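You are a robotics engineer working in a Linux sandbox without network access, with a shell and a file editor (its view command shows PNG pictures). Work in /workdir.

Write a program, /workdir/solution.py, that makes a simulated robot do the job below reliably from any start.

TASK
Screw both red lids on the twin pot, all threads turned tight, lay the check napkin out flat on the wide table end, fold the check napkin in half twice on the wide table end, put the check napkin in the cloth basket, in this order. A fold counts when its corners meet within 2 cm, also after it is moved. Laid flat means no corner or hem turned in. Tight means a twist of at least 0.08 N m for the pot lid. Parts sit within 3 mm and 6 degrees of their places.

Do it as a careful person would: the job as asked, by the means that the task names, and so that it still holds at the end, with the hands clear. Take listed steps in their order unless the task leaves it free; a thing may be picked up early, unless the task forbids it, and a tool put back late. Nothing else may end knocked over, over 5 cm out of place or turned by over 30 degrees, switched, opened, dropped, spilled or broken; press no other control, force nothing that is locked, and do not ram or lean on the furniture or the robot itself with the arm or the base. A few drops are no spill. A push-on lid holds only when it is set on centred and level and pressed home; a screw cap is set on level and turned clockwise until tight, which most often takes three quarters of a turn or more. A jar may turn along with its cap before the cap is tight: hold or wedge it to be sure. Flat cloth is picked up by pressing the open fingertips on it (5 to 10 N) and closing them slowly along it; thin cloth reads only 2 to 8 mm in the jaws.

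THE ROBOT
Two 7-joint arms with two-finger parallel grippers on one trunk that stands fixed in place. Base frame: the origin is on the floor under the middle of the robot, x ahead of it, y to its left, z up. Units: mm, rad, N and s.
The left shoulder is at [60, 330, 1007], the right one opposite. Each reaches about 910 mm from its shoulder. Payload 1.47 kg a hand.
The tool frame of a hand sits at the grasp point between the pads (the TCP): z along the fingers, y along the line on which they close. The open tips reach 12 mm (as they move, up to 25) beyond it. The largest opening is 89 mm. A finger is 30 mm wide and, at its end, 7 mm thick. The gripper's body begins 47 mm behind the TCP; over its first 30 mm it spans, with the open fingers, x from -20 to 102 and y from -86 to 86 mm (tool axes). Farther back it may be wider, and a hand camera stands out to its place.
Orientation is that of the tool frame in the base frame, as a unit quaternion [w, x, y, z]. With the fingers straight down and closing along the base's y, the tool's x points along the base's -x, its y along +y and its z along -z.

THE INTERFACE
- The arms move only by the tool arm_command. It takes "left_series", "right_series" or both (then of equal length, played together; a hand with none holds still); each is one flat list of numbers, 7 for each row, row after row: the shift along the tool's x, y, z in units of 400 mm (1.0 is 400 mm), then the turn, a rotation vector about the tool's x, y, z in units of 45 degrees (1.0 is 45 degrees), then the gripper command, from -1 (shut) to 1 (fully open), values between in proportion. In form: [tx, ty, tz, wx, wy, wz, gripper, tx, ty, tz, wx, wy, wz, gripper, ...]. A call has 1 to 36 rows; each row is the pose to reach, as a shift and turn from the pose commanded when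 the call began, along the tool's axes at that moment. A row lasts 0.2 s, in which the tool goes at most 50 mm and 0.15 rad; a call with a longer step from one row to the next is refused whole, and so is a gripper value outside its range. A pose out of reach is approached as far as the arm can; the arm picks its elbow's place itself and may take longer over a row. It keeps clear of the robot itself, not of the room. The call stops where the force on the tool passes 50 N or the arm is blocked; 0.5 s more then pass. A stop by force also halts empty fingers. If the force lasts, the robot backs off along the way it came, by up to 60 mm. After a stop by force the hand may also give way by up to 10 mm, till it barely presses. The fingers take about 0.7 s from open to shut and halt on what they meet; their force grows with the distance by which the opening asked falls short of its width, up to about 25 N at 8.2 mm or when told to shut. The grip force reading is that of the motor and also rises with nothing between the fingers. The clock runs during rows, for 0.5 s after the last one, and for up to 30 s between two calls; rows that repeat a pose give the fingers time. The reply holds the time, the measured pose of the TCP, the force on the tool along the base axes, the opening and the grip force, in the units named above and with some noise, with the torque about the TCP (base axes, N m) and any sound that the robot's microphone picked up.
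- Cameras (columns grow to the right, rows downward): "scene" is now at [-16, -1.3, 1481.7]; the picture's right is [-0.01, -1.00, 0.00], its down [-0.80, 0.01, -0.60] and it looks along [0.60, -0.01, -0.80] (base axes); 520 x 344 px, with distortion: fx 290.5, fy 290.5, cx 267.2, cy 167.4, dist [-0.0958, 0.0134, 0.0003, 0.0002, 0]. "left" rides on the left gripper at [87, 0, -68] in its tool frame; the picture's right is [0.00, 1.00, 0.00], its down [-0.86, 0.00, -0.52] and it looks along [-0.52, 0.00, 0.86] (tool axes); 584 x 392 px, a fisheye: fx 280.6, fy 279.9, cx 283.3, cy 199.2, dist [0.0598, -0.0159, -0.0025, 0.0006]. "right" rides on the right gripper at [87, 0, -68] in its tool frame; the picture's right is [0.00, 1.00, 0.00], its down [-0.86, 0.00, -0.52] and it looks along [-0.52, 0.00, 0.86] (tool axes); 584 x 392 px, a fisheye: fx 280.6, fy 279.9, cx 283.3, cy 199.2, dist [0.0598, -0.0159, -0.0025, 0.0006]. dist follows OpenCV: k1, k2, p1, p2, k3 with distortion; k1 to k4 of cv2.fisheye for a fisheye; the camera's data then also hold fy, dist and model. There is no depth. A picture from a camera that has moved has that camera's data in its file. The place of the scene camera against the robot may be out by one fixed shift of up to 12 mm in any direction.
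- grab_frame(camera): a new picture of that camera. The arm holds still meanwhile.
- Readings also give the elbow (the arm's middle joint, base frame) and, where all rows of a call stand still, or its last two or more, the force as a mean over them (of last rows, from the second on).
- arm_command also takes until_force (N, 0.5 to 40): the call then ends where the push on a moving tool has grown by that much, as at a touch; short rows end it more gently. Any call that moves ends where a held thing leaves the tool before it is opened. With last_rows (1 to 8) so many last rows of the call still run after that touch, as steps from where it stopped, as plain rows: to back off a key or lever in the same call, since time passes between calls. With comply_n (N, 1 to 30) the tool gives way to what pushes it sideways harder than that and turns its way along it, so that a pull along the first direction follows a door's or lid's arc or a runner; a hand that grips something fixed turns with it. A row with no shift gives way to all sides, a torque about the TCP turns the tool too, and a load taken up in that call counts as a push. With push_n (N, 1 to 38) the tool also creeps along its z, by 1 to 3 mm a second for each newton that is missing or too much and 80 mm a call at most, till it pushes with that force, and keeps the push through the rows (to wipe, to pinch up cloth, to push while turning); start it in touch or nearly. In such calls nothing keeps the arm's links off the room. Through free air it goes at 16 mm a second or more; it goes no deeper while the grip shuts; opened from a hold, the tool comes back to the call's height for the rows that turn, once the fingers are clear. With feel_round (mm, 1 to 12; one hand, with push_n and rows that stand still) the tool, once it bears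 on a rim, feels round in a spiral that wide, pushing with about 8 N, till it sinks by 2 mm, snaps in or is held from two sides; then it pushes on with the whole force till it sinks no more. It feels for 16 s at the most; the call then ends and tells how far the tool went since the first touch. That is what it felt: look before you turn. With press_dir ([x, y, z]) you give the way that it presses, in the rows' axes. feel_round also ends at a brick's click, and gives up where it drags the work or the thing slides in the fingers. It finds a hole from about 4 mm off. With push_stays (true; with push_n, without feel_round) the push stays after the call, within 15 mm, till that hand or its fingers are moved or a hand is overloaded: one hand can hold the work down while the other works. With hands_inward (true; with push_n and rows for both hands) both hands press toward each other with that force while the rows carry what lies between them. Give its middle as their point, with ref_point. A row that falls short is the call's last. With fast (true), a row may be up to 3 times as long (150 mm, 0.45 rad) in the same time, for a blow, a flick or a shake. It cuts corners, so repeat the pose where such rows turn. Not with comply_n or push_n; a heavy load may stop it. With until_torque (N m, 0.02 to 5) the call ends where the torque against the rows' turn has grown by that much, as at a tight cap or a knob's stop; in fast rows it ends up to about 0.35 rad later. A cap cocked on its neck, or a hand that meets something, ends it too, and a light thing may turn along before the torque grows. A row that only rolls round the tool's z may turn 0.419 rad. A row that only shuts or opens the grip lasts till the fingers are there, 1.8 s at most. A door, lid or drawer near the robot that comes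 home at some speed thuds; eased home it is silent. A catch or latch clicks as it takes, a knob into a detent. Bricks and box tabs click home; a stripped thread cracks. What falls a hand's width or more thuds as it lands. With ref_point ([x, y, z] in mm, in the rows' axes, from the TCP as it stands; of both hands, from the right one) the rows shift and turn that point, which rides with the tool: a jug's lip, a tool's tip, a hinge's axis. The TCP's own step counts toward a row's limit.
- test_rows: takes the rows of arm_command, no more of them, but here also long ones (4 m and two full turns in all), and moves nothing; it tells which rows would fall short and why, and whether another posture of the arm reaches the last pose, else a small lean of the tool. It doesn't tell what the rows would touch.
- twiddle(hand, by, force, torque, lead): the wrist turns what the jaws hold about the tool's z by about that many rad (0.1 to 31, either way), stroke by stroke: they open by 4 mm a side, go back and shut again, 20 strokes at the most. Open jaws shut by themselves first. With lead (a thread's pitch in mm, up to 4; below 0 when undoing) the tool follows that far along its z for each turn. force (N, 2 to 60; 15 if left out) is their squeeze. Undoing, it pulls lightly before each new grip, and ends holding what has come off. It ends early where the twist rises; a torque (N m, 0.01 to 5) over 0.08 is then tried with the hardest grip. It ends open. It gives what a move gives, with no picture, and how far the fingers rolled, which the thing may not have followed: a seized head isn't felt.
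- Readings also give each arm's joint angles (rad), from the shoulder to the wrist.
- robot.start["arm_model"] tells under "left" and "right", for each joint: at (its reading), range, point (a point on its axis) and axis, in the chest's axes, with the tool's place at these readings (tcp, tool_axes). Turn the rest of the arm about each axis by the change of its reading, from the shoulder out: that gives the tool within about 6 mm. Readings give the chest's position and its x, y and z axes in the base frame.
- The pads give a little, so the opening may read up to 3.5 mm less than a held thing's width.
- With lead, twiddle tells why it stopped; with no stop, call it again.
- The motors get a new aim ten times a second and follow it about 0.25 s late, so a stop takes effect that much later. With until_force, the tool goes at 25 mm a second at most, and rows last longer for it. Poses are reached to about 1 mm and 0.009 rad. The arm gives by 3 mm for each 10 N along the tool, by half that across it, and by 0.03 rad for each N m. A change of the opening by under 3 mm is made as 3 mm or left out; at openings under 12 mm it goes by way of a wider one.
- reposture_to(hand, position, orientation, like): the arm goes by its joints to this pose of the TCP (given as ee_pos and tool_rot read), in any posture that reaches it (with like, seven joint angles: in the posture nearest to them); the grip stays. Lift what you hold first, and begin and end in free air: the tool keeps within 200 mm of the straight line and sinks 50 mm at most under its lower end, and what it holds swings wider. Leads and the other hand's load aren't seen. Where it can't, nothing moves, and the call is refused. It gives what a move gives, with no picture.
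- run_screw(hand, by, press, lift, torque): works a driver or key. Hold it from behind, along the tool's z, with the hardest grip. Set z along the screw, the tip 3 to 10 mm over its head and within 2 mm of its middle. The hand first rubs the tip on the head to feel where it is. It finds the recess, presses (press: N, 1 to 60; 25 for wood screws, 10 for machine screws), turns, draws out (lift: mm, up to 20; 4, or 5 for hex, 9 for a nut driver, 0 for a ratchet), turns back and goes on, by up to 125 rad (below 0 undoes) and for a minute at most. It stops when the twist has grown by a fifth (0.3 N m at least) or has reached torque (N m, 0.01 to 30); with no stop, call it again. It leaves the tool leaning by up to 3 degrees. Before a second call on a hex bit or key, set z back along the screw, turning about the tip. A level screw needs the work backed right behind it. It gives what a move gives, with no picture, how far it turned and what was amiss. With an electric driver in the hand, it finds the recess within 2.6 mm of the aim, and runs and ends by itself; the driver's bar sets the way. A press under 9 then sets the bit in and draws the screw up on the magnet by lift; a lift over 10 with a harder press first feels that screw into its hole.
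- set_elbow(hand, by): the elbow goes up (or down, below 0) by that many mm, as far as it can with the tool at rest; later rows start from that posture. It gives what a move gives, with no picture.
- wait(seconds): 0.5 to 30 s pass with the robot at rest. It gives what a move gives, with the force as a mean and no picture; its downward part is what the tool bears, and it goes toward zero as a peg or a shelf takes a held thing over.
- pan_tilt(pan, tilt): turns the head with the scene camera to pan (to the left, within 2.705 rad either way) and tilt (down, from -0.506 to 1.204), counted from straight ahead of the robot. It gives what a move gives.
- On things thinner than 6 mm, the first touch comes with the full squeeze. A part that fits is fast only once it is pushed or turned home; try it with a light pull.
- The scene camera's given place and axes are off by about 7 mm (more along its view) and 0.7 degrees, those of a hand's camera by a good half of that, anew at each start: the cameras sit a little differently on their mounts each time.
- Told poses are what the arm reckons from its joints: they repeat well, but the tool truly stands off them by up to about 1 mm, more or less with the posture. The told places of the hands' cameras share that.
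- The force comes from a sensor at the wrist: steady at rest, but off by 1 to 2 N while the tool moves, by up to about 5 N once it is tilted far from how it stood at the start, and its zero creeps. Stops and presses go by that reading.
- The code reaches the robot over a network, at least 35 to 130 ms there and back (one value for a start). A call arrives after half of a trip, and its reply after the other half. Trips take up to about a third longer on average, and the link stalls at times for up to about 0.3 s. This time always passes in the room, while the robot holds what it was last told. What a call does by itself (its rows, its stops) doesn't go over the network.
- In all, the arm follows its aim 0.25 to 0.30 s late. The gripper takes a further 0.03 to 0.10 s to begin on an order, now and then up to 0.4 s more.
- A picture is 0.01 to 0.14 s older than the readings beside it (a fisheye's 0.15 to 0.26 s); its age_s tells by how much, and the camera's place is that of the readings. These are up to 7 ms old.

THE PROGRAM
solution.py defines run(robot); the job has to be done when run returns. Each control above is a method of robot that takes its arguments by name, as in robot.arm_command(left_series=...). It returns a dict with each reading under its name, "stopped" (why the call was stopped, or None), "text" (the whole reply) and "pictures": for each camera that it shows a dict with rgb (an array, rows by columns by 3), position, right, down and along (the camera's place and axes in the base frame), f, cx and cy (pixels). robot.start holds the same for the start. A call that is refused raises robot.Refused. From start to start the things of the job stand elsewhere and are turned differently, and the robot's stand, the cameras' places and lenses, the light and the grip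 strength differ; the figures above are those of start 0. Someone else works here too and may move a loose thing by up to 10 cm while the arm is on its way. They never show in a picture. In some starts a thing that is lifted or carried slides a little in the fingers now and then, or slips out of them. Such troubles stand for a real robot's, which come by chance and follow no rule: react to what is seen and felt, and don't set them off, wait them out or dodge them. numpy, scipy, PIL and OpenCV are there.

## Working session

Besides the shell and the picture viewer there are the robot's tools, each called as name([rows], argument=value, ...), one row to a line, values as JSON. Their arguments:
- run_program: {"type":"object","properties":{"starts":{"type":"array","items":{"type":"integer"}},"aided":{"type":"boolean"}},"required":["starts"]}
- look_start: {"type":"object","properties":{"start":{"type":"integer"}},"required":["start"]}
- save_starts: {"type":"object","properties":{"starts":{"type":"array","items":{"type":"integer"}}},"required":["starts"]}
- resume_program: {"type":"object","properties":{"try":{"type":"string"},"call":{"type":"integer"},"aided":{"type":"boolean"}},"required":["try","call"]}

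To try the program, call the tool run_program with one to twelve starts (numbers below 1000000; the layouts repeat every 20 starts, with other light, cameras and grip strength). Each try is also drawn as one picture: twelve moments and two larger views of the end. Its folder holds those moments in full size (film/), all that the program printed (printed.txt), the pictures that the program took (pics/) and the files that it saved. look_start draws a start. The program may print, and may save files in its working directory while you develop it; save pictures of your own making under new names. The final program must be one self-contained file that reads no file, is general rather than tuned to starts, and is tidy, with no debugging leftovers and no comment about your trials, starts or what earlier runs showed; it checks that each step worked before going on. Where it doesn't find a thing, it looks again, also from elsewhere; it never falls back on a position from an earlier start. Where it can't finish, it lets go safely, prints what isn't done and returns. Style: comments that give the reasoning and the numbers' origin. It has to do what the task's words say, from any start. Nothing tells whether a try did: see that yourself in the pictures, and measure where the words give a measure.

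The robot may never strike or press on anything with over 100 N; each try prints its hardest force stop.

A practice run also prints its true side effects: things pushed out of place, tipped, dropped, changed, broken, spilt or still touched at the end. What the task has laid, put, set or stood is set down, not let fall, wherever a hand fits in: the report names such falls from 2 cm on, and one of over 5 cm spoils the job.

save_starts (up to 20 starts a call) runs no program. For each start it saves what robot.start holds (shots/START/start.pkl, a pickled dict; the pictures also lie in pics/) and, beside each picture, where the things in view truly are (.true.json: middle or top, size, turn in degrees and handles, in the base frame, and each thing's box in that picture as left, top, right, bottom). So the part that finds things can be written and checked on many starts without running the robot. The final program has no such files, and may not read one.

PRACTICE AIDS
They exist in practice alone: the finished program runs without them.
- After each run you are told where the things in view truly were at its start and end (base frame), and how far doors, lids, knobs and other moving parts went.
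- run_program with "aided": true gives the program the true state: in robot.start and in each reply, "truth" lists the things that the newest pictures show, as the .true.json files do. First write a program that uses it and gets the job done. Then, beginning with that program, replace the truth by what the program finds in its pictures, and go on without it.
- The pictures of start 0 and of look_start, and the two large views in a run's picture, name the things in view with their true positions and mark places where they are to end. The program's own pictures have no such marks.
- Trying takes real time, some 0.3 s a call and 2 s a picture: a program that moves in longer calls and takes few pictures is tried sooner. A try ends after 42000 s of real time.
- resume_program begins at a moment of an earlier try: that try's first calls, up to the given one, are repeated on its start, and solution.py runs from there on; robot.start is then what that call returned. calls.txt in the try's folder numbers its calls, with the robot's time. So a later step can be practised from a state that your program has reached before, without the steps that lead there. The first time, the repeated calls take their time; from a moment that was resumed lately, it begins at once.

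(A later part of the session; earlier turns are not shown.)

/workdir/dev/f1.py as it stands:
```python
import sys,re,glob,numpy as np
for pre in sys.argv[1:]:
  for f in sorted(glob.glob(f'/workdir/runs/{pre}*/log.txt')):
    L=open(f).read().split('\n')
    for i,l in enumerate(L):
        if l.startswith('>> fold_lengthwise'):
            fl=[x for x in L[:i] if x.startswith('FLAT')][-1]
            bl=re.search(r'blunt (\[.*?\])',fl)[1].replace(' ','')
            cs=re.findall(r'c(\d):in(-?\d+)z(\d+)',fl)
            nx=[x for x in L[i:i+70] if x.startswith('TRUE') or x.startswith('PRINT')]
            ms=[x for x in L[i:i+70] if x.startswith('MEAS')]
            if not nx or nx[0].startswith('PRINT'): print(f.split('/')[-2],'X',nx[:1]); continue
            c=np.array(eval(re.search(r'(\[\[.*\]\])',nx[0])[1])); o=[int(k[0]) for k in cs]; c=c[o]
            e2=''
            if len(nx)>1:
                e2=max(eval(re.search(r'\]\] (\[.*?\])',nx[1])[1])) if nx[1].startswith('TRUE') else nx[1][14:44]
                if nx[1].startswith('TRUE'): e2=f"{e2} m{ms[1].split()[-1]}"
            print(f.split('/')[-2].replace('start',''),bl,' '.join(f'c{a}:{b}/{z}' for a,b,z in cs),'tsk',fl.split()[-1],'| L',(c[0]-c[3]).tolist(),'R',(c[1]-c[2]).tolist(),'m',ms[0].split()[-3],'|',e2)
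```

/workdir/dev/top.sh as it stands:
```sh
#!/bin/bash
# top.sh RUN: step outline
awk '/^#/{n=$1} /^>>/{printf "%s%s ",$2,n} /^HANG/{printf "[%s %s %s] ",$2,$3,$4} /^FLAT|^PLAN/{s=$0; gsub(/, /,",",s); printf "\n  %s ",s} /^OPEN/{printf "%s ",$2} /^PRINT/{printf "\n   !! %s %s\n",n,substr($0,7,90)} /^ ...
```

```bash
cd /workdir; cat src/60_spread.py
```

```text
# ---------------------------------------------------------------- holding the napkin

AHEAD, LEFTWARD = np.array([1.0, 0.0]), np.array([0.0, 1.0])
ANY_WAY = heading(np.arange(0, 180, 15))
HELD = 0.7          # the jaws read 1.6 or more with cloth between them, and 0 without


def overview(body, layout):
    """The napkin from high over the gap, or from other sides if need be; the layout is renewed too."""
    centre = layout.spot(TABLE_DEPTH / 2)
    for hand, height, lean in (("right", 420, 20), ("left", 440, 20), ("right", 520, 28)):
        with suppress(Setback):
            view = body.look_at(hand, above(layout.spot(120), 0), height, lean=lean, alone=True)
            # A napkin that lies on the tray or in the basket may hide them; they then keep their places.
            with suppress(Setback):
                layout.survey(view, centre, (260, 560))
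            return Napkin(Plan(view, layout.spot(8 + 210), (210, 520)))    # from just behind the front edge on
    raise Setback("the napkin is nowhere in view")


def close_look(body, hand, place, alone=False):
    """The napkin round that place, from straight above so that raised cloth isn't seen displaced."""
    return Napkin(Plan(body.look_at(hand, above(place, 0), 260, lean=12, alone=alone), place, 170))


def two_views(body, near, height, lean, floor=0.0):
    """The napkin near that place, seen with the camera turned toward the robot and away from it.

    A hand camera's tilt shifts what it sees by up to 10 mm; in the mean of the two views that cancels."""
    hand = "left" if near[1] > 60 else "right"
    back = np.clip(180 - 170 * SIDE[hand], *(arm_bearing(hand, near) + np.array([15, 345])))
    views = [body.look_at(hand, above(near, 0), height, *how, alone=True) for how in ((180, lean), (back, 0))]
    return [Napkin(without_floor(Plan(view, near, (220, 330), TABLE_Z + floor + 2))) for view in views]


def mean_corners(views):
    return np.mean([napkin.corners() for napkin in views], 0)


def check_held(body, *hands):
    if any(body.opening(hand) < HELD for hand in hands):
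        raise Setback("the napkin is not in the fingers")


def touch_down(body, poses):
    """Bring the fingertips down to just over the cloth; from the basket's height on, by feel."""
    def at(pose, height):
        return pose.shifted([0, 0, height - drawn_back(pose.opening)])

    body.move({hand: [leaning(hand, at(pose, 100)), at(pose, BASKET_HEIGHT + 10)] for hand, pose in poses.items()}, rows=2)
    if body.move({hand: [at(pose, 6)] for hand, pose in poses.items()}, step=5, until_force=8):
        raise Setback("a finger landed on something")


def pinch(body, poses, force=6):
    """Press the open fingertips on the cloth and close them slowly along it."""
    touch_down(body, poses)
    level = {hand: replace(pose, tip=np.array([*pose.tip[:2], body.pose(hand).tip[2]])) for hand, pose in poses.items()}
    # Slowly is under 5 mm a row, 25 mm a second.
    openings = [PINCH] * 5 + list(np.linspace(PINCH, 0, 8))
    body.move({hand: [replace(pose, opening=opening) for opening in openings] for hand, pose in level.items()}, push_n=force)
    # Friction may hold the jaws ajar till they are off the table; each newton has bent the arm by 0.8 mm.
    body.move({hand: [body.pose(hand).shifted([0, 0, 3 + 0.8 * force])] for hand in poses}, rows=3)
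    check_held(body, *poses)


def carried(body, hand, place, height, yaw=None):
    """The hand with its fingertips there, upright or leaning ahead as far as reach demands."""
    pose = replace(body.pose(hand), tip=above(place, height), lean=(0.0, 0.0))
    return leaning(hand, pose if yaw is None else replace(pose, yaw=yaw), AHEAD)


def carry_both(body, layout, span, stations, yaws=None, aside=0.0, **how):
    """Take both hands, span apart, through stations of (distance behind the front edge, height)."""
    body.move({hand: [carried(body, hand, layout.spot(behind, aside + side * span / 2), height, (yaws or {}).get(hand))
                      for behind, height in stations] for hand, side in SIDE.items()}, **how)
    check_held(body, *SIDE)


def hand_span(body):
    return distance(body.pose("left").tip, body.pose("right").tip)


def let_go(body, *hands, away=(0.0, 0.0)):
    """Open just enough to free the pleat, and rise off it."""
    body.grip(hands, PINCH + 14)
    body.move({hand: [leaning(hand, body.pose(hand).shifted([*away, 60]))] for hand in hands}, step=25)


def part_hands(body, *hands):
    """Hands that stand close move sideways first, or their cameras would meet as they turn."""
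    if hands and hand_span(body) < 260:
        body.move({hand: [leaning(hand, body.pose(hand).shifted([0, 260 / len(hands) * SIDE[hand], 50]))] for hand in hands})


def put_down(body, layout):
    """Lay what is held on the middle of the table, and clear the hands away."""
    holding = [hand for hand in SIDE if body.asked[hand] == 0 and body.opening(hand) >= HELD]
    empty = [hand for hand in SIDE if hand not in holding]
    if empty:
        let_go(body, *empty)
        part_hands(body, *empty)
        body.park(*empty)
    if holding:
        poses = {hand: body.pose(hand) for hand in holding}
        middle = np.mean([pose.tip for pose in poses.values()], 0)
        narrow = min(1.0, (layout.gap - 160) / hand_span(body))
        # Hands that stand close keep the lean that holds their wrists apart.
        close = hand_span(body) < 130
        body.move({hand: [leaning(hand, Pose(above(layout.spot(170) + narrow * (pose.tip - middle)[:2], height),
                                             pose.yaw, np.multiply(close, pose.lean)), AHEAD)
                          for height in (max(middle[2] - TABLE_Z, 70), 20)] for hand, pose in poses.items()}, step=25)
        let_go(body, *holding)
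        part_hands(body, *holding)


def recover(body, layout, setback):
    """Say what went wrong and free the hands; a stop on the way leaves them less far to go."""
    print("napkin:", setback)
    for _ in range(3):
        with suppress(Setback):
            return put_down(body, layout)


# ---------------------------------------------------------------- spreading the napkin

NEAR_HEM = 25.0     # where the spread napkin begins, behind the table's front edge
OVERHANG = 8.0      # the hem then hangs 50 mm over the edge; at 90 its weight would draw the napkin off
# Joint angles that hold a hand level with the elbow up. Left to itself it may swing 300 mm out to the side.
LEVEL_POSTURE = (0.5, 0.1, -0.5, 2.7, 2.0, 1.6, -2.8)


def hang(body, layout, behind, height, yaws=None):
    """Hang the napkin taut between the hands; returns how far apart they then are."""
    poses = {hand: body.pose(hand) for hand in SIDE}
    # Unless told otherwise the hands turn as the line between them does, so that the cloth isn't twisted.
    turn = 90 - bearing(poses["left"].tip - poses["right"].tip)
    yaws = {hand: np.clip(pose.yaw + turn, 70, 290) for hand, pose in poses.items()} | (yaws or {})
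    carry_both(body, layout, hand_span(body) - 10, [(150, max(height, 220)), (behind, height)], yaws, step=35)
    carry_both(body, layout, DIAGONAL, [(behind, height)], step=5, until_force=1.5)
    return hand_span(body)


def pinch_tip(body, layout, hand, near, choose, closings, yaw=None):
    """Pinch the tip that choose picks from a close look near that place.

    With one fingertip on more layers than the other a pinch fails; it is then tried another way."""
    for attempt in range(3):
        napkin = close_look(body, hand, near)
        near = choose(napkin)
        pose = napkin.pinch_near(layout, hand, near, closings, yaw, margin=2 + 4 * attempt)
        with suppress(Setback):
            return pinch(body, {hand: pose})
        let_go(body, hand)
        closings = heading(pose.yaw + np.arange(-45, 46, 15))
    raise Setback("the pinch takes no cloth")


def catch_lowest(body, layout, holder):
    """Hang the napkin from one hand, over the table, and shut the other on its lowest corner."""
    free = OTHER[holder]
    place, toward = np.array([max(layout.front + 100, 620), 0.0]), heading(-65 * SIDE[free])

    def level(tip, back, aside=0):
        return Pose(tip + [*aside * across(toward) - back * toward, 0], 180 + bearing(toward), 95 * toward, OPEN)

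    held, height = body.pose(holder), 700
    body.move({holder: [leaning(holder, held.shifted([0, 0, 60])),
                        leaning(holder, Pose(above(place, height), np.clip(held.yaw, 120, 240)))],
               free: body.way_to(free, parked(free))}, step=35)
    body.reposture(free, level(above(place, 225), 150, -110 * SIDE[free]), LEVEL_POSTURE)
    for attempt in range(4):
        views = []
        for aside in (-110, 110):
            body.go(free, level(above(place, 225), 150, aside * SIDE[free]), rest=3)
            views.append(body.look(free))
        corner, miss = lowest_corner(views, place, toward)
        check_held(body, holder)
        if corner is None:
            height -= 100
        elif miss < 20 + 6 * attempt and distance(corner[:2], place) < 130:
            body.go(free, level(corner + [0, 0, 6], 110), step=35)
            body.go(free, level(corner + [0, 0, 6], -25), step=20)
            body.grip([free], 0, rows=5)
            if body.opening(free) >= HELD:
                return
            body.go(free, level(corner, 150), step=25)
        # Turned, the napkin shows its corners from another side.
        body.go(holder, leaning(holder, Pose(above(place, max(height, 500)), (180, 110, 250, 180)[attempt])))
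    raise Setback("the hanging napkin's corner can't be caught")


def swap_to_flap(body, layout):
    """Lay the stretched diagonal down, and move one hand on to the corner of the upper half.

    The halves hang together. Drawn over the front edge, their corners come last and lie out flat."""
    span = min(hand_span(body) - 40, layout.gap - 45)
    carry_both(body, layout, span, [(-15, 290), (-15, 170), (215, 60), (275, BASKET_HEIGHT + 7)], aside=10, step=25, rest=2)
    flaps = Napkin(Plan(View(body.picture("scene")), layout.spot(150), (190, 290)))
    grips = {hand: body.pose(hand).tip[:2] for hand in SIDE}
    middle = np.mean(list(grips.values()), 0)

    def flap_corner(napkin, hand):
        """On that hand's side, the point with the longest way round from grip to grip."""
        points = napkin.outline[SIDE[hand] * (napkin.outline[:, 1] - middle[1]) > 15]
        if not len(points):
            raise Setback("the halves don't lie out")
        return points[sum(np.linalg.norm(points - grip, axis=1) for grip in grips.values()).argmax()]

    corners = {hand: flap_corner(flaps, hand) for hand in SIDE}
    hems = {hand: unit(grips[OTHER[hand]] - corner) for hand, corner in corners.items()}
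    hand = upper_half(flaps, np.mean(list(corners.values()), 0) + 85 * AHEAD)
    let_go(body, hand)
    pinch_tip(body, layout, hand, corners[hand], lambda napkin: flap_corner(napkin, hand),
              heading(bearing(hems[hand]) + np.array([90, 80, 100, 70, 110])), bearing(hems[hand]))
    return hand


def upper_half(flaps, overlap):
    """Where the halves overlap, the checks run along the upper one's long hem, 30 degrees off the fold."""
    return max(SIDE, key=lambda hand: flaps.stripes(overlap, heading(-62 * SIDE[hand])))


def hangs_open(body):
    """Whether the head sees the whole napkin hang between the hands, with nothing slung over the hem."""
    axes = wall_axes(AHEAD)
    centre = axes @ (np.mean([body.pose(hand).tip for hand in SIDE], 0) - [0, 0, SHORT / 2])
    wall = Plan(View(body.picture("scene")).turned(axes), centre, (190, 260), centre[2])
    return Napkin(wall).area > 0.75 * LONG * SHORT


def take_long_hem(body, layout, napkin):
    """From a pinch at a tip of the heap, end with the napkin hanging open by a long hem.

    What hangs lowest is always a corner, and from a corner it is the opposite one."""
    # Of a napkin that lies folded, the far right corner is a loose one.
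    tip = napkin.corners()[2] if napkin.corner_gaps().max() < 15 else napkin.tips()[0]
    holder = "left" if tip[1] > layout.spot(0)[1] else "right"
    body.park(OTHER[holder])
    pinch_tip(body, layout, holder, tip, lambda seen: min(seen.tips(), key=lambda place: distance(place, tip)), ANY_WAY)
    for _ in range(4):
        catch_lowest(body, layout, holder)
        holder = OTHER[holder]
        # A caught corner leaves the jaws on the camera's side, which so must face the other hand.
        # Each grip lies 15 to 35 mm in from its corner.
        if hang(body, layout, 150, 400, {hand: 180 - 90 * side for hand, side in SIDE.items()}) > DIAGONAL - 60:
            holder = swap_to_flap(body, layout)
            span = hang(body, layout, 260, SHORT + 20, {OTHER[holder]: 180 + 90 * SIDE[holder]})
            if LONG - 90 < span < LONG + 10 and hangs_open(body):
                return
        body.grip([OTHER[holder]], OPEN)
    raise Setback("found no long hem")


def take_near_hem(body, layout, napkin):
    """Pinch the two near corners of a napkin that is spread already."""
    ends = dict(zip(("left", "right"), napkin.corners()))
    along = unit(ends["left"] - ends["right"])
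    square = heading(bearing(across(along)) + np.array([0, -10, 10]))
    pinch(body, {hand: napkin.pinch_near(layout, hand, end, square, 180 + 90 * SIDE[hand]) for hand, end in ends.items()})
    hang(body, layout, 260, SHORT + 20)


def lay_back(body, layout):
    """Draw the hanging napkin toward the robot, till the pinched hem can hang over the front edge."""
    span = hand_span(body) - 6
    carry_both(body, layout, span, [(315, SHORT + 5)], step=35, rest=2)
    carry_both(body, layout, span, [(255, 228), (195, 195), (40, 60), (-OVERHANG, 20)], step=22)
    let_go(body, *SIDE, away=(-10, 0))


def draw_out(body, layout, napkin):
    """Press near the far corners and slide them to their places; the near hem trails over the edge."""
    far = dict(zip(("right", "left"), napkin.corners()[2:]))
    along = unit(far["left"] - far["right"])
    half = min(distance(*far.values()) + 24, LONG + 8) / 2
    ends = {hand: pinch_pose(layout, hand, layout.spot(NEAR_HEM + SHORT - 24, side * (half - 60)), LEFTWARD, yaw=180)
            for hand, side in SIDE.items()}
    starts = {hand: replace(end, tip=np.array([*far[hand] - 60 * SIDE[hand] * along + 24 * across(along), end.tip[2]]))
              for hand, end in ends.items()}
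    touch_down(body, starts)
    slide(body, {hand: (ends[hand].tip - starts[hand].tip)[:2] for hand in SIDE})


def slide(body, shifts):
    """Press the fingertips on the cloth under them and slide it over the table, which has less friction."""
    body.move({hand: [body.pose(hand), body.pose(hand).shifted([*shift, 0])] for hand, shift in shifts.items()},
              rows=5, step=8, push_n=5.5)
    body.move({hand: [leaning(hand, body.pose(hand).shifted([0, 0, 50]))] for hand in shifts}, step=25)


def is_flat(napkin):
    """A hem turned in is a strip of 20 mm or more, and so is the gap at a corner turned in."""
    misfit = np.abs(side_lengths(napkin.corners()) - [LONG, SHORT, LONG, SHORT])
    return napkin.area > 0.96 * LONG * SHORT and misfit.max() < 15 and napkin.corner_gaps().max() < 15


def corner_press(layout, hand, corner, inward):
    """The shut hand with the lowest part of its fingertips on that corner, or as near as leaves room to slide."""
    for by, (closing, yaw) in product((7, 12, 17, 22), ((AHEAD, 180 + 90 * SIDE[hand]), (LEFTWARD, 180))):
        with suppress(Setback):
            place = corner + [7, by] * inward
            lean = pinch_pose(layout, hand, place, closing, 0, yaw).lean
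            tilt = np.hypot(*lean)
            pose = pinch_pose(layout, hand, place + 12 * lean / max(tilt, 10), closing, 0, yaw)
            if (tilt == 0 or closing is LEFTWARD) and layout.has_room(pose.shifted([0, -6 * inward[1], 0])):
                return pose
    raise Setback("no room to press a corner")


def iron(body, layout, corners, tucked, ends, by):
    """Press two opposite corners, and slide them apart so that the hems shift by that much.

    A tip that is tucked down props up a little tent, which is pressed inward so that the tip stays
    where it is, and slid back out. Any other tip is left alone: it would spring back or fold over."""
    # The first 4 mm at each end only take up slack; so does the way back from a tent, 8 mm.
    stretch = by / 1.9 + 4.2 * max(0, 1 - tucked[list(ends.values())].sum())
    paths, shifts = {}, {}
    for hand, index in ends.items():
        inward = np.sign(corners.mean(0) - corners[index])
        press = corner_press(layout, hand, corners[index] + (0 if tucked[index] else 16) * inward, inward)
        paths[hand] = [press.shifted([*depth * inward, height]) for depth, height in ((-3, 6), (6, 3))]
        shifts[hand] = stretch * unit(corners[index] - corners.mean(0)) - 6 * tucked[index] * inward
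    touch_down(body, {hand: path[0] for hand, path in paths.items()})
    body.move({hand: path[1:] for hand, path in paths.items()}, rows=4)
    slide(body, shifts)


def smooth(body, layout, middle):
    """Make the open napkin square and its corners flat; returns them, and whether a tip stays curled.

    The weave keeps some shear from hanging by a diagonal. By as much the first fold's layers would lie
    apart, and from 4 mm on a pinch loses the lower one. A curled tip would turn in as its hem lands."""
    diagonals = [{"left": 0, "right": 2}, {"left": 3, "right": 1}]
    for attempt, limit in enumerate((2, 2, 2.5, 2.5, 3, np.inf)):
        views = two_views(body, middle, 410, 0)
        corners, shear = mean_corners(views), np.mean([napkin.shear() for napkin in views])
        # Seen from across the napkin, a tip that is tucked in leaves its corner 24 to 28 wide, and
        # one that only points down 16 to 20. From above, a near one that stands up leaves it over 18.
        widths = np.array([views[index // 2].bluntness(corner) for index, corner in enumerate(corners)])
        tucked = widths > (21 if attempt else 18)
        curled = tucked.any() or max(views[1].bluntness(corner) for corner in corners[:2]) > 18.5
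        tucked &= attempt < 3
        if abs(shear) < limit and not tucked.any():
            return corners, curled
        longer, shorter = diagonals if shear > 0 else diagonals[::-1]
        if tucked[list(longer.values())].any():
            iron(body, layout, corners, tucked, longer, 0)
        if tucked[list(shorter.values())].any() or abs(shear) > limit:
            iron(body, layout, corners, tucked, shorter, abs(shear))


def turn_over(body, layout):
    """Lay the hanging napkin away from the robot, which brings its other face up."""
    span = hand_span(body) - 6
    carry_both(body, layout, span, [(20, SHORT + 5)], step=35, rest=2)
    carry_both(body, layout, span, [(80, 228), (140, 195), (285, 60), (320, 20)], step=22)
    let_go(body, *SIDE)


def spread(body, layout):
    """Work from any heap to a napkin that lies flat and square, and return its corners.

    The tips keep their creases. One that curls down can be ironed out, but not one that stands up:
    for that the napkin is turned over, twice at most."""
    step, draws, turns = None, 0, 0
    for _ in range(24):
        try:
            napkin = overview(body, layout)
            corners = napkin.corners()
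            if draws and corners[2:, 0].min() < layout.front + NEAR_HEM + SHORT - 14:
                draws -= 1
                draw_out(body, layout, napkin)
                continue
            draws, lies_open = 0, napkin.area > 0.85 * LONG * SHORT
            if lies_open and napkin.face() == layout.bad_face and turns < 2:
                step, turns = turn_over, turns + 1
                take_near_hem(body, layout, napkin)
                turn_over(body, layout)
            elif step not in (smooth, turn_over) and is_flat(napkin) and corners[:, 0].min() > layout.front + 10:
                step = smooth
                corners, curled = smooth(body, layout, napkin.middle)
                layout.bad_face = napkin.face() if curled else -napkin.face()
                if not curled or turns == 2:
                    return corners
            else:
                step = take_near_hem if lies_open and step is not take_near_hem else take_long_hem
                step(body, layout, napkin)
                lay_back(body, layout)
                draws = 2
        except Setback as setback:
            recover(body, layout, setback)
            draws = 0
    raise Setback("the napkin doesn't come to lie flat")
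```

```bash
cd /workdir; for s in 162 166; do echo "== $s"; dev/top.sh 096_start$s; done; for s in 16{0..9} 170 171; do echo -n "$s: "; grep -o "t=[0-9.]*" runs/096_start$s/log.txt | tail -1; done
```

```text
== 162

  {[203,166,209,186] gaps [18,23,24,27] area 0.314 face -1} make_room#67 
  {[202,165,209,186] gaps [18,22,25,25] area 0.313 face -1} LONG#80 catch#86 [421 l:c0@40 r:c2@26] catch#98 [482 l:c0@39 r:c2@34] swap#109 [358 l:c0@34 r:c1@28] False catch#123 [416 l:c3@31 r:c1@29] catch#135 [491 l:c3@33 r:c1@40] swap#146 [388 l:c0@21 r:c1@40] True  
  {[392,205,414,227] gaps [0,0,9,10] area 0.779 face 1} draw_out#165 
  {[400,274,416,272] gaps [0,0,7,6] area 1.002 face 1} NEAR#171 
   !! #175 napkin: the napkin is not in the fingers
put_down#175 
  {[57,612,490,305] gaps [31,74,116,11] area 0.687 face -1} LONG#183 catch#190 [441 l:c0@24 r:c2@35] swap#201 [321 l:c0@25 r:c1@26] True  
  {[354,219,375,205] gaps [0,0,5,2] area 0.695 face 1} draw_out#220 
  {[362,279,380,263] gaps [15,2,3,2] area 0.898 face -1} NEAR#226 [351 l:c0@23 r:c1@22]  
  {[365,219,379,196] gaps [0,0,5,2] area 0.694 face -1} draw_out#238 
  {[371,276,380,267] gaps [18,2,2,1] area 0.916 face -1} LONG#244 catch#250 [470 l:c0@41 r:c2@22] swap#261 [385 l:c0@35 r:c1@22] True  
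  {[402,196,413,215] gaps [0,0,2,12] area 0.751 face 1} draw_out#280 
  {[408,268,413,273] gaps [8,2,5,7] area 0.995 face 1} NEAR#286 [380 l:c0@27 r:c1@23] turn_over#292 
  {[414,241,416,225] gaps [7,5,1,1] area 0.873 face 1} NEAR#298 
   !! #302 napkin: the napkin is not in the fingers
put_down#302 
  {[188,357,466,229] gaps [12,8,139,5] area 0.616 face -1} LONG#310 catch#316 [424 l:c3@25 r:c1@26] catch#328 [473 l:c3@23 r:c1@24] swap#339 [365 l:c3@24 r:c2@22] False catch#353 [417 l:c0@35 r:c2@28] catch#365 [467 l:c0@35 r:c2@46] swap#376 [463 l:c0@41 r:c2@44] 
   !! #389 napkin: found no long hem
put_down#389 
   !! #395 TIME UP

   !! #395 real 3361

== 166

  {[197,165,208,185] gaps [15,21,24,26] area 0.307 face -1} make_room#65 
  {[199,166,209,184] gaps [16,21,26,24] area 0.308 face -1} LONG#67 catch#73 [465 l:c0@47 r:c2@24] swap#84 [341 l:c3@21 r:c2@24] False catch#99 [475 l:c3@21 r:c1@28] swap#110 [370 l:c3@20 r:c2@24] True  
  {[402,222,410,219] gaps [0,0,6,4] area 0.803 face 1} draw_out#130 
  {[408,272,413,273] gaps [6,1,4,3] area 1.004 face -1} smooth#136 
  FLAT blunt [19,12,12,9] over [21,9] shear 8.2 c3:in10z10 c2:in-2z1 c1:in0z1 c0:in-3z1 off[-1. -0.] tskew -1 iron#140 iron#145 
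  FLAT blunt [21,11,14,9] over [24,11] shear -2.4 c3:in8z7 c2:in-2z1 c1:in-1z1 c0:in-1z1 off[ 1. -0.] tskew -14 iron#156 
  FLAT blunt [22,12,14,11] over [26,9] shear 2.2 c3:in10z7 c2:in-3z1 c1:in-0z1 c0:in-2z1 off[2. 0.] tskew -9 iron#165 
  FLAT blunt [22,9,12,9] over [26,11] shear 2.9 c3:in10z7 c2:in-3z1 c1:in0z1 c0:in-1z1 off[2. 0.] tskew -8 iron#174 
  FLAT blunt [21,12,12,9] over [26,11] shear -5.9 c3:in8z7 c2:in-2z1 c1:in-0z1 c0:in-3z1 off[2. 0.] tskew -17 iron#183 
  FLAT blunt [19,11,12,11] over [24,11] shear 1.6 c3:in11z7 c2:in-3z1 c1:in0z1 c0:in-2z1 off[2. 1.] tskew -11 
  {[416,274,415,273] gaps [8,3,2,1] area 1.022 face -1} NEAR#194 [372 l:c3@19 r:c2@22] turn_over#200 
  {[415,248,410,241] gaps [4,3,1,5] area 0.908 face -1} NEAR#206 [383 l:c0@21 r:c1@23] turn_over#212 
  {[415,217,414,216] gaps [3,2,1,8] area 0.809 face -1} LONG#219 catch#225 [437 l:c3@22 r:c1@22] swap#236 [369 l:c3@21 r:c2@20] True  
  {[398,225,416,188] gaps [0,0,7,13] area 0.749 face -1} draw_out#255 
  {[407,266,413,276] gaps [5,2,4,9] area 1.0 face -1} smooth#261 
  FLAT blunt [14,12,15,14] over [15,11] shear 7.1 c3:in8z8 c2:in-1z2 c1:in-3z1 c0:in4z1 off[-3.  2.] tskew 9 iron#266 
  FLAT blunt [12,11,14,14] over [14,11] shear 0.6 c3:in6z8 c2:in-1z2 c1:in-3z2 c0:in2z1 off[-3.  2.] tskew -1 fold_lengthwise#275 
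  M [409.3,136.8,422.7,139.4] strip 7.6 T [[588,139,727],[592,-275,725],[590,-273,721],[587,140,721]] top 731.0 0.51 fold_crosswise#291 
  PLAN {'left': [14.0,0.0],'right': [24.0,0.0]} -149 
   !! #301 napkin: the far hand holds the upper layer only
put_down#301 
  {[288,144,354,149] gaps [1,2,26,31] area 0.396 face 1} LONG#307 catch#313 [412 l:c3@50 r:c2@84] catch#325 [419 l:c3@52 r:c2@71] catch#342 [417 l:c3@13 r:c2@43] catch#354 [398 l:c3@13 r:c2@29] 
   !! #371 napkin: found no long hem
put_down#371 
  {[128,115,147,125] gaps [9,11,6,4] area 0.147 face 1} LONG#379 catch#386 [398 l:c0@11 r:c2@12] catch#398 [491 l:c0@12 r:c2@16] swap#409 [386 l:c3@18 r:c2@12] True  
   !! #427 TIME UP

   !! #427 real 3409

160: t=433.2
161: t=760.4
162: t=1037.6
163: t=444.8
164: t=460.1
165: t=669.6
166: t=1094.5
167: t=426.6
168: t=1036.2
169: t=665.7
170: t=602.0
171: t=854.7
```

```bash
cd /workdir; python3 dev/f2.py 096; python3 dev/f1.py 096; cat dev/hook.py
```

```text
160  L in(01,23) [9.6 9.1] mid [ 1.  -4.5] slide [ 8.  -3.4] gath [-18, 11, 12, -19] op 5.2/4.8 2.4/2.4 2.4/2.4 hangdx 1 dz 7 err 10.0 ['4.0']
161  R in(01,23) [ 7.9 -0.6] mid [ 2.4 -2.6] slide [10.7  1.8] gath [-14, 16, 18, -14] op 4.0/5.2 2.4/2.0 2.4/2.0 hangdx -4 dz 8 err 50.1 ['8.3']
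163  L in(01,23) [8.5 9. ] mid [-0.4 -0.4] slide [ 9.9 -1.7] gath [-16, 14, 14, -17] op 4.8/4.1 2.4/4.1 2.4/4.1 hangdx 0 dz 4 err 9.9 ['4.4']
164  L in(01,23) [8.6 8.6] mid [ 3.6 -1.4] slide [ 8.1 -0.2] gath [-15, 14, 14, -16] op 3.2/3.2 2.7/2.7 2.7/2.7 hangdx 0 dz 6 err 10.6 ['3.4']
165  L in(01,23) [1.5 3. ] mid [ 5.5 -4. ] slide [ 6.7 -2.3] gath [-18, 13, 13, -18] op 3.1/3.9 2.9/3.1 2.9/3.6 hangdx -4 dz 1 err 37.9 ['4.0']
166  L in(01,23) [2.7 1.2] mid [0.  1.5] slide [ 9.5 -1.9] gath [-16, 11, 12, -16] op 3.2/5.2 2.0/2.5 2.0/2.5 hangdx -1 dz -4 err napkin: the far hand holds the upp []
167  L in(01,23) [10.3 10.8] mid [ 1.4 -1.6] slide [ 9.4 -2.5] gath [-18, 12, 11, -18] op 3.5/3.5 3.5/3.2 3.5/3.2 hangdx 1 dz 5 err 47.8 ['0.8']
168  L in(01,23) [5.4 0.4] mid [-2.7  5.8] slide [ 7.1 -2.9] gath [10, -16, -18, 11] op 4.5/2.8 3.9/2.8 3.9/2.8 hangdx 2 dz 9 err 28.5 ['4.9']
169  L in(01,23) [9.2 7.7] mid [ 2.4 -4.1] slide [ 8.2 -0.4] gath [-16, 13, 14, -16] op 4.0/4.0 2.0/4.0 2.0/4.0 hangdx -1 dz 5 err napkin: the far hand holds the upp []
169  L in(01,23) [10.1  9.6] mid [ 1.  -3.5] slide [ 8.1 -4.1] gath [-19, 9, 9, -19] op 4.8/4.0 2.5/3.5 2.5/3.5 hangdx 5 dz 3 err 9.5 ['7.7']
170  L in(01,23) [5.8 6.3] mid [-1.1 -5.6] slide [ 8.7 -5.1] gath [-19, 12, 12, -20] op 3.2/2.8 3.2/2.4 3.2/2.4 hangdx 0 dz 7 err 15.9 ['6.7']
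171  L in(01,23) [8.7 6.2] mid [-0.3 -6.3] slide [ 9.3 -4.6] gath [-19, 9, 10, -19] op 3.3/3.6 2.7/3.6 2.4/3.6 hangdx 14 dz 16 err 30.0 ['25.0']
171  L in(01,23) [4.6 6.1] mid [-0.7 -0.7] slide [ 7.3 -2.6] gath [-18, 13, 13, -18] op 2.4/3.9 2.4/3.9 2.4/3.9 hangdx 4 dz 2 err 9.1 ['1.2']
096_160 [9,11,14,14] c0:1/1 c1:3/7 c2:-2/1 c3:8/3 tsk 11 | L [2, 8, -1] R [-1, 3, -2] m 5.9 | 10.0 m4.0
096_161 [14,9,14,12] c0:0/1 c1:1/7 c2:-1/1 c3:5/16 tsk 9 | L [7, 6, -15] R [10, 4, -6] m 0.6 | 50.1 m8.3
096_163 [14,12,12,12] c0:1/1 c1:3/4 c2:-1/1 c3:0/9 tsk -0 | L [-1, 0, -9] R [0, 0, -2] m 5.9 | 9.9 m4.4
096_164 [11,9,12,14] c0:1/1 c1:0/5 c2:0/1 c3:7/1 tsk 8 | L [1, 8, -1] R [-1, 2, -2] m 4.8 | 10.6 m3.4
096_165 [11,18,11,11] c0:1/1 c1:10/11 c2:1/5 c3:12/15 tsk 18 | L [9, 5, -15] R [-12, 14, -10] m 4.9 | 37.9 m4.0
096_166 [12,11,14,14] c3:6/8 c2:-1/2 c1:-3/2 c0:2/1 tsk -1 | L [-1, 1, -6] R [-2, 2, -4] m 7.6 | the far hand holds the upper l
096_167 [12,12,12,12] c0:2/1 c1:1/7 c2:-1/3 c3:8/3 tsk 2 | L [-1, 6, -4] R [0, 0, -4] m 5.3 | 47.8 m0.8
096_168 [5,11,14,12] c1:1/0 c0:2/1 c3:7/10 c2:-0/1 tsk -9 | L [4, -5, 0] R [6, -12, -9] m 1.3 | 28.5 m4.9
096_169 [11,12,9,15] c0:-0/2 c1:3/5 c2:-0/1 c3:5/3 tsk 10 | L [1, 11, -6] R [2, 2, -6] m 7.6 | the far hand holds the upper l
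096_169 [14,11,11,15] c0:0/1 c1:2/4 c2:-3/1 c3:5/3 tsk 6 | L [2, 5, -8] R [-1, 4, 0] m 4.2 | 9.5 m7.7
096_170 [11,12,8,15] c0:1/2 c1:1/1 c2:-2/8 c3:6/2 tsk 11 | L [-2, 8, -4] R [1, 1, -6] m 5.7 | 15.9 m6.7
096_171 [12,11,11,15] c0:0/1 c1:-1/5 c2:-1/1 c3:2/1 tsk 4 | L [4, 9, -1] R [1, 3, 0] m 5.4 | 30.0 m25.0
096_171 [11,11,9,12] c0:-1/1 c1:-2/3 c2:-2/1 c3:-1/1 tsk 4 | L [1, -1, 0] R [-4, 1, -1] m 7.7 | 9.1 m1.2

# ======== DEV HOOK (not part of the final program)
import pickle, time as _time
np.set_printoptions(suppress=True, linewidth=220, precision=1)
_LOG=[]; _N=[0]; _T0=_time.time()
def log(*a):
    if not _LOG: _LOG.append(open('log.txt','w'))
    _print(*a,file=_LOG[0],flush=True)
_print=print
def print(*a): _print(*a); log('PRINT',*a)
def truth(b,name): return [t for t in b.readings.get('truth') or [] if t['name']==name]
def tline(b):
    if not b.readings.get('truth'): return ''
    if getattr(b,'stage','lids')=='lids':
        return ' | '+' '.join(f"{t['name'][-3:]}{[int(v) for v in t['centre']]}{t['yaw']:.0f}/{t['tilt']}".replace(' ','') for t in b.readings['truth'] if 'pot' in t['name'] and 'tray' not in t['name'])
    t=truth(b,'check napkin')
    return f" | {np.array(t[0]['own_corners']).astype(int).tolist()} top{t[0]['top_z']:.0f} o{t[0]['lies_open']}".replace(', ',',') if t else ''
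_send=Body.send
def send(b,series,options):
    r=_send(b,series,options); _N[0]+=1; s=f"#{_N[0]} t={b.readings['clock']:.1f} "
    for h in series:
        p=b.pose(h); g=series[h][-1]
        s+=f"{h[0].upper()}{np.round(p.tip-[0,0,720],1).tolist() if p.tip[2]<735 else np.round(p.tip-[0,0,720]).astype(int).tolist()} y{p.yaw:.0f} l{np.round(p.lean).astype(int).tolist()} e{distance(p.tip,g.tip):.1f} op{b.opening(h)} F{b.force(h).tolist()} tz{b.twist(h)} j={np.round(b.readings[h+'_joint angles'],1).tolist()} ".replace(', ',',')
    snd=[l for l in b.readings['text'].split('\n') if 'sound' in l or 'heard' in l or 'short' in l]
    log(s,options or '',('ASKED' if 'asked' in r else r[:200]) if r else '',snd or '',tline(b).strip()); return r
Body.send=send
_pic=Body.picture
def picture(b,camera):
    r=b.robot.grab_frame(camera=camera); _N[0]+=1
    if 'truth' in r: b.readings['truth']=r['truth']
    p=r['pictures'][camera]
    pickle.dump({'pic':p,'readings':{k:v for k,v in b.readings.items() if k not in('pictures','arm_model')},'mount':b.mount,'camera':camera},open(f'v{_N[0]:03d}_{camera}.pkl','wb'))
    log(f'#{_N[0]} pic',camera); return p
Body.picture=picture
_init=Body.__init__
def init(b,robot):
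    _init(b,robot)
    if not hasattr(robot,'_w'):
        robot._w=1; f=robot.reposture_to
        def g(**k):
            _N[0]+=1; h=k['hand']
            try: r=f(**k)
            except robot.Refused as e: log(f'#{_N[0]} reposture REFUSED',e); raise
            log(f'#{_N[0]} t={r["clock"]:.1f} reposture',h,b.readings[h+'_joint angles'],r[h+'_joint angles'],r['stopped'] or ''); return r
        robot.reposture_to=g
    for h in SIDE:
        if b.readings[h+'_finger_force']>8: b.asked[h]=0 if b.opening(h)<20 else 45
Body.__init__=init

def start(robot):
    b=Body(robot); b.stage='nap'; L=Layout()
    if robot.start['clock']<0.1:
        b.park('left','right'); robot.pan_tilt(pan=0,tilt=0.92); _N[0]+=1
        L.survey(View(b.picture('scene')),(620,0),(380,850))
        for p in truth(b,'twin pot'): L.pot=[np.array(p['centre'][:2])+s*41*heading(p['yaw']) for s in (1,-1)]
    else:
        key=robot.start['clock']; STATE=min(STATES,key=lambda s:distance(s['key'],key)); b.n=STATE['n']; log('STATE',b.n)
        L.front,L.tray,L.basket,*pot=map(np.array,STATE['L']); L.pot=list(pot[0]) if pot else []
        b.mount={h:np.array(m) for h,m in STATE['mount'].items()}; b.mount_fit={h:1 for h in SIDE}
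    return b,L
def keep(b,L): pickle.dump({'L':(L.front,L.tray.round(1).tolist(),L.basket.round(1).tolist(),np.round(L.pot,1).tolist()),'mount':{h:m.tolist() for h,m in b.mount.items()}},open('state.pkl','wb'))
def skew(c): return distance(c[0],c[2])-distance(c[1],c[3])
def report(n):
    c=n.corners(); log('SEEN',c.round().astype(int).tolist(),'sides',side_lengths(c).round().astype(int).tolist(),'gaps',n.corner_gaps().round().astype(int).tolist(),'area',round(n.area/LONG/SHORT,3),'face',int(n.face()))
_ov=overview
def overview(b,L):
    n=_ov(b,L); keep(b,L); log('gap',round(L.gap),L.spot(0).round()); report(n); return n
def _named(f):
    def g(*a,**k):
        log('>>',f.__name__); return f(*a,**k)
    return g
for _k in 'swap_to_flap catch_lowest take_long_hem take_near_hem turn_over lay_back draw_out put_down fold_lengthwise fold_crosswise put_in_basket make_room iron smooth take_crest'.split(): globals()[_k]=_named(globals()[_k])
def spreadof(b):
    t=truth(b,'check napkin')
    if t:
        c=np.array(t[0]['own_corners']); return np.linalg.norm(c[:,None]-c,axis=2).round(1)[np.triu_indices(4,1)].tolist()
_le=lid_edge
def lid_edge(v,p):
    r=_le(v,p); log('edge',round(r,1)); return r
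_hi=home_in
def home_in(*a):
    r=_hi(*a); log('home',np.round(r,1)); return r
_hang=hang
def hang(b,*a):
    r=_hang(b,*a); t=truth(b,'check napkin'); s=''
    if t:
        c=np.array(t[0]['own_corners'])
        for h in SIDE:
            d=np.linalg.norm(c-b.pose(h).tip,axis=1); s+=f' {h[0]}:c{d.argmin()}@{d.min():.0f}'
    log('HANG',round(r),s); return r
_pn=Napkin.pinch_near
def _pn2(n,L,hand,goal,*a,**k):
    r=_pn(n,L,hand,goal,*a,**k); log('GOAL',hand,np.round(goal).astype(int).tolist(),'->',np.round(r.tip[:2]).astype(int).tolist(),round(r.yaw)); return r
Napkin.pinch_near=_pn2
_lc=lowest_corner
def lowest_corner(*a):
    r=_lc(*a); log('LOWEST',None if r[0] is None else np.round(r[0]).astype(int).tolist(),np.round(r[1])); return r
_uh=upper_half
def upper_half(f,o):
    r=_uh(f,o); log('UPPER',r,round(np.log(f.stripes(o,heading(-62))/f.stripes(o,heading(62))),1)); return r
_ho=hangs_open
def hangs_open(b):
    r=_ho(b); log('OPEN',r); return r
def cs(b): return np.array(truth(b,'check napkin')[0]['own_corners']) if truth(b,'check napkin') else None
_ms=measure; _L=[]
def measure(b,near,*a):
    r=_ms(b,near,*a)
    t=truth(b,'check napkin')
    log('MEAS',r.round().astype(int).tolist(),side_lengths(r).astype(float).round(1).tolist(),'strip',round(strip_error(r),1),'packet',round(packet_error(r),1))
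    if t: log('TRUE',np.array(t[0]['own_corners']).astype(int).tolist(),spreadof(b),'top',t[0]['top_z'],t[0]['lies_open'])
    return r
_dn=do_napkin
def do_napkin(b,L):
    b.stage='nap'; log('NAPKIN t',b.readings['clock'],round(_time.time()-_T0)); return _dn(b,L)
_tv=two_views
def two_views(b,near,height,*a):
    r=_tv(b,near,height,*a)
    if height==410:
        c=mean_corners(r); own=cs(b); s=''
        if own is not None:
            o=np.array([own[np.linalg.norm(own[:,:2]-p,axis=1).argmin()] for p in c]); off=np.median(o[:,:2]-c,0)
            s=' '.join(f"c{np.linalg.norm(own[:,:2]-c[k],axis=1).argmin()}:in{(o[k,:2]-off-c[k])@unit(np.sign(c.mean(0)-c[k])):.0f}z{o[k,2]-720:.0f}" for k in range(4))+f' off{off.round()} tskew {skew(o[:,:2]):.0f}'
        log('FLAT blunt',[int(r[k//2].bluntness(c[k])) for k in range(4)],'over',[int(r[1].bluntness(c[k])) for k in range(2)],'shear',round(np.mean([n.shear() for n in r]),1),s)
    return r
_pc=plan_crosswise
def plan_crosswise(*a):
    g,s=_pc(*a); log('PLAN',{h:np.round(p.lean).tolist() for h,p in g.items()},round(s)); return g,s
_tm=Napkin.to_middle
def _tm2(n,p,a):
    r=_tm(n,p,a); log('MIDDLE',np.round(p).tolist(),round(r,1)); return r
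Napkin.to_middle=_tm2
```

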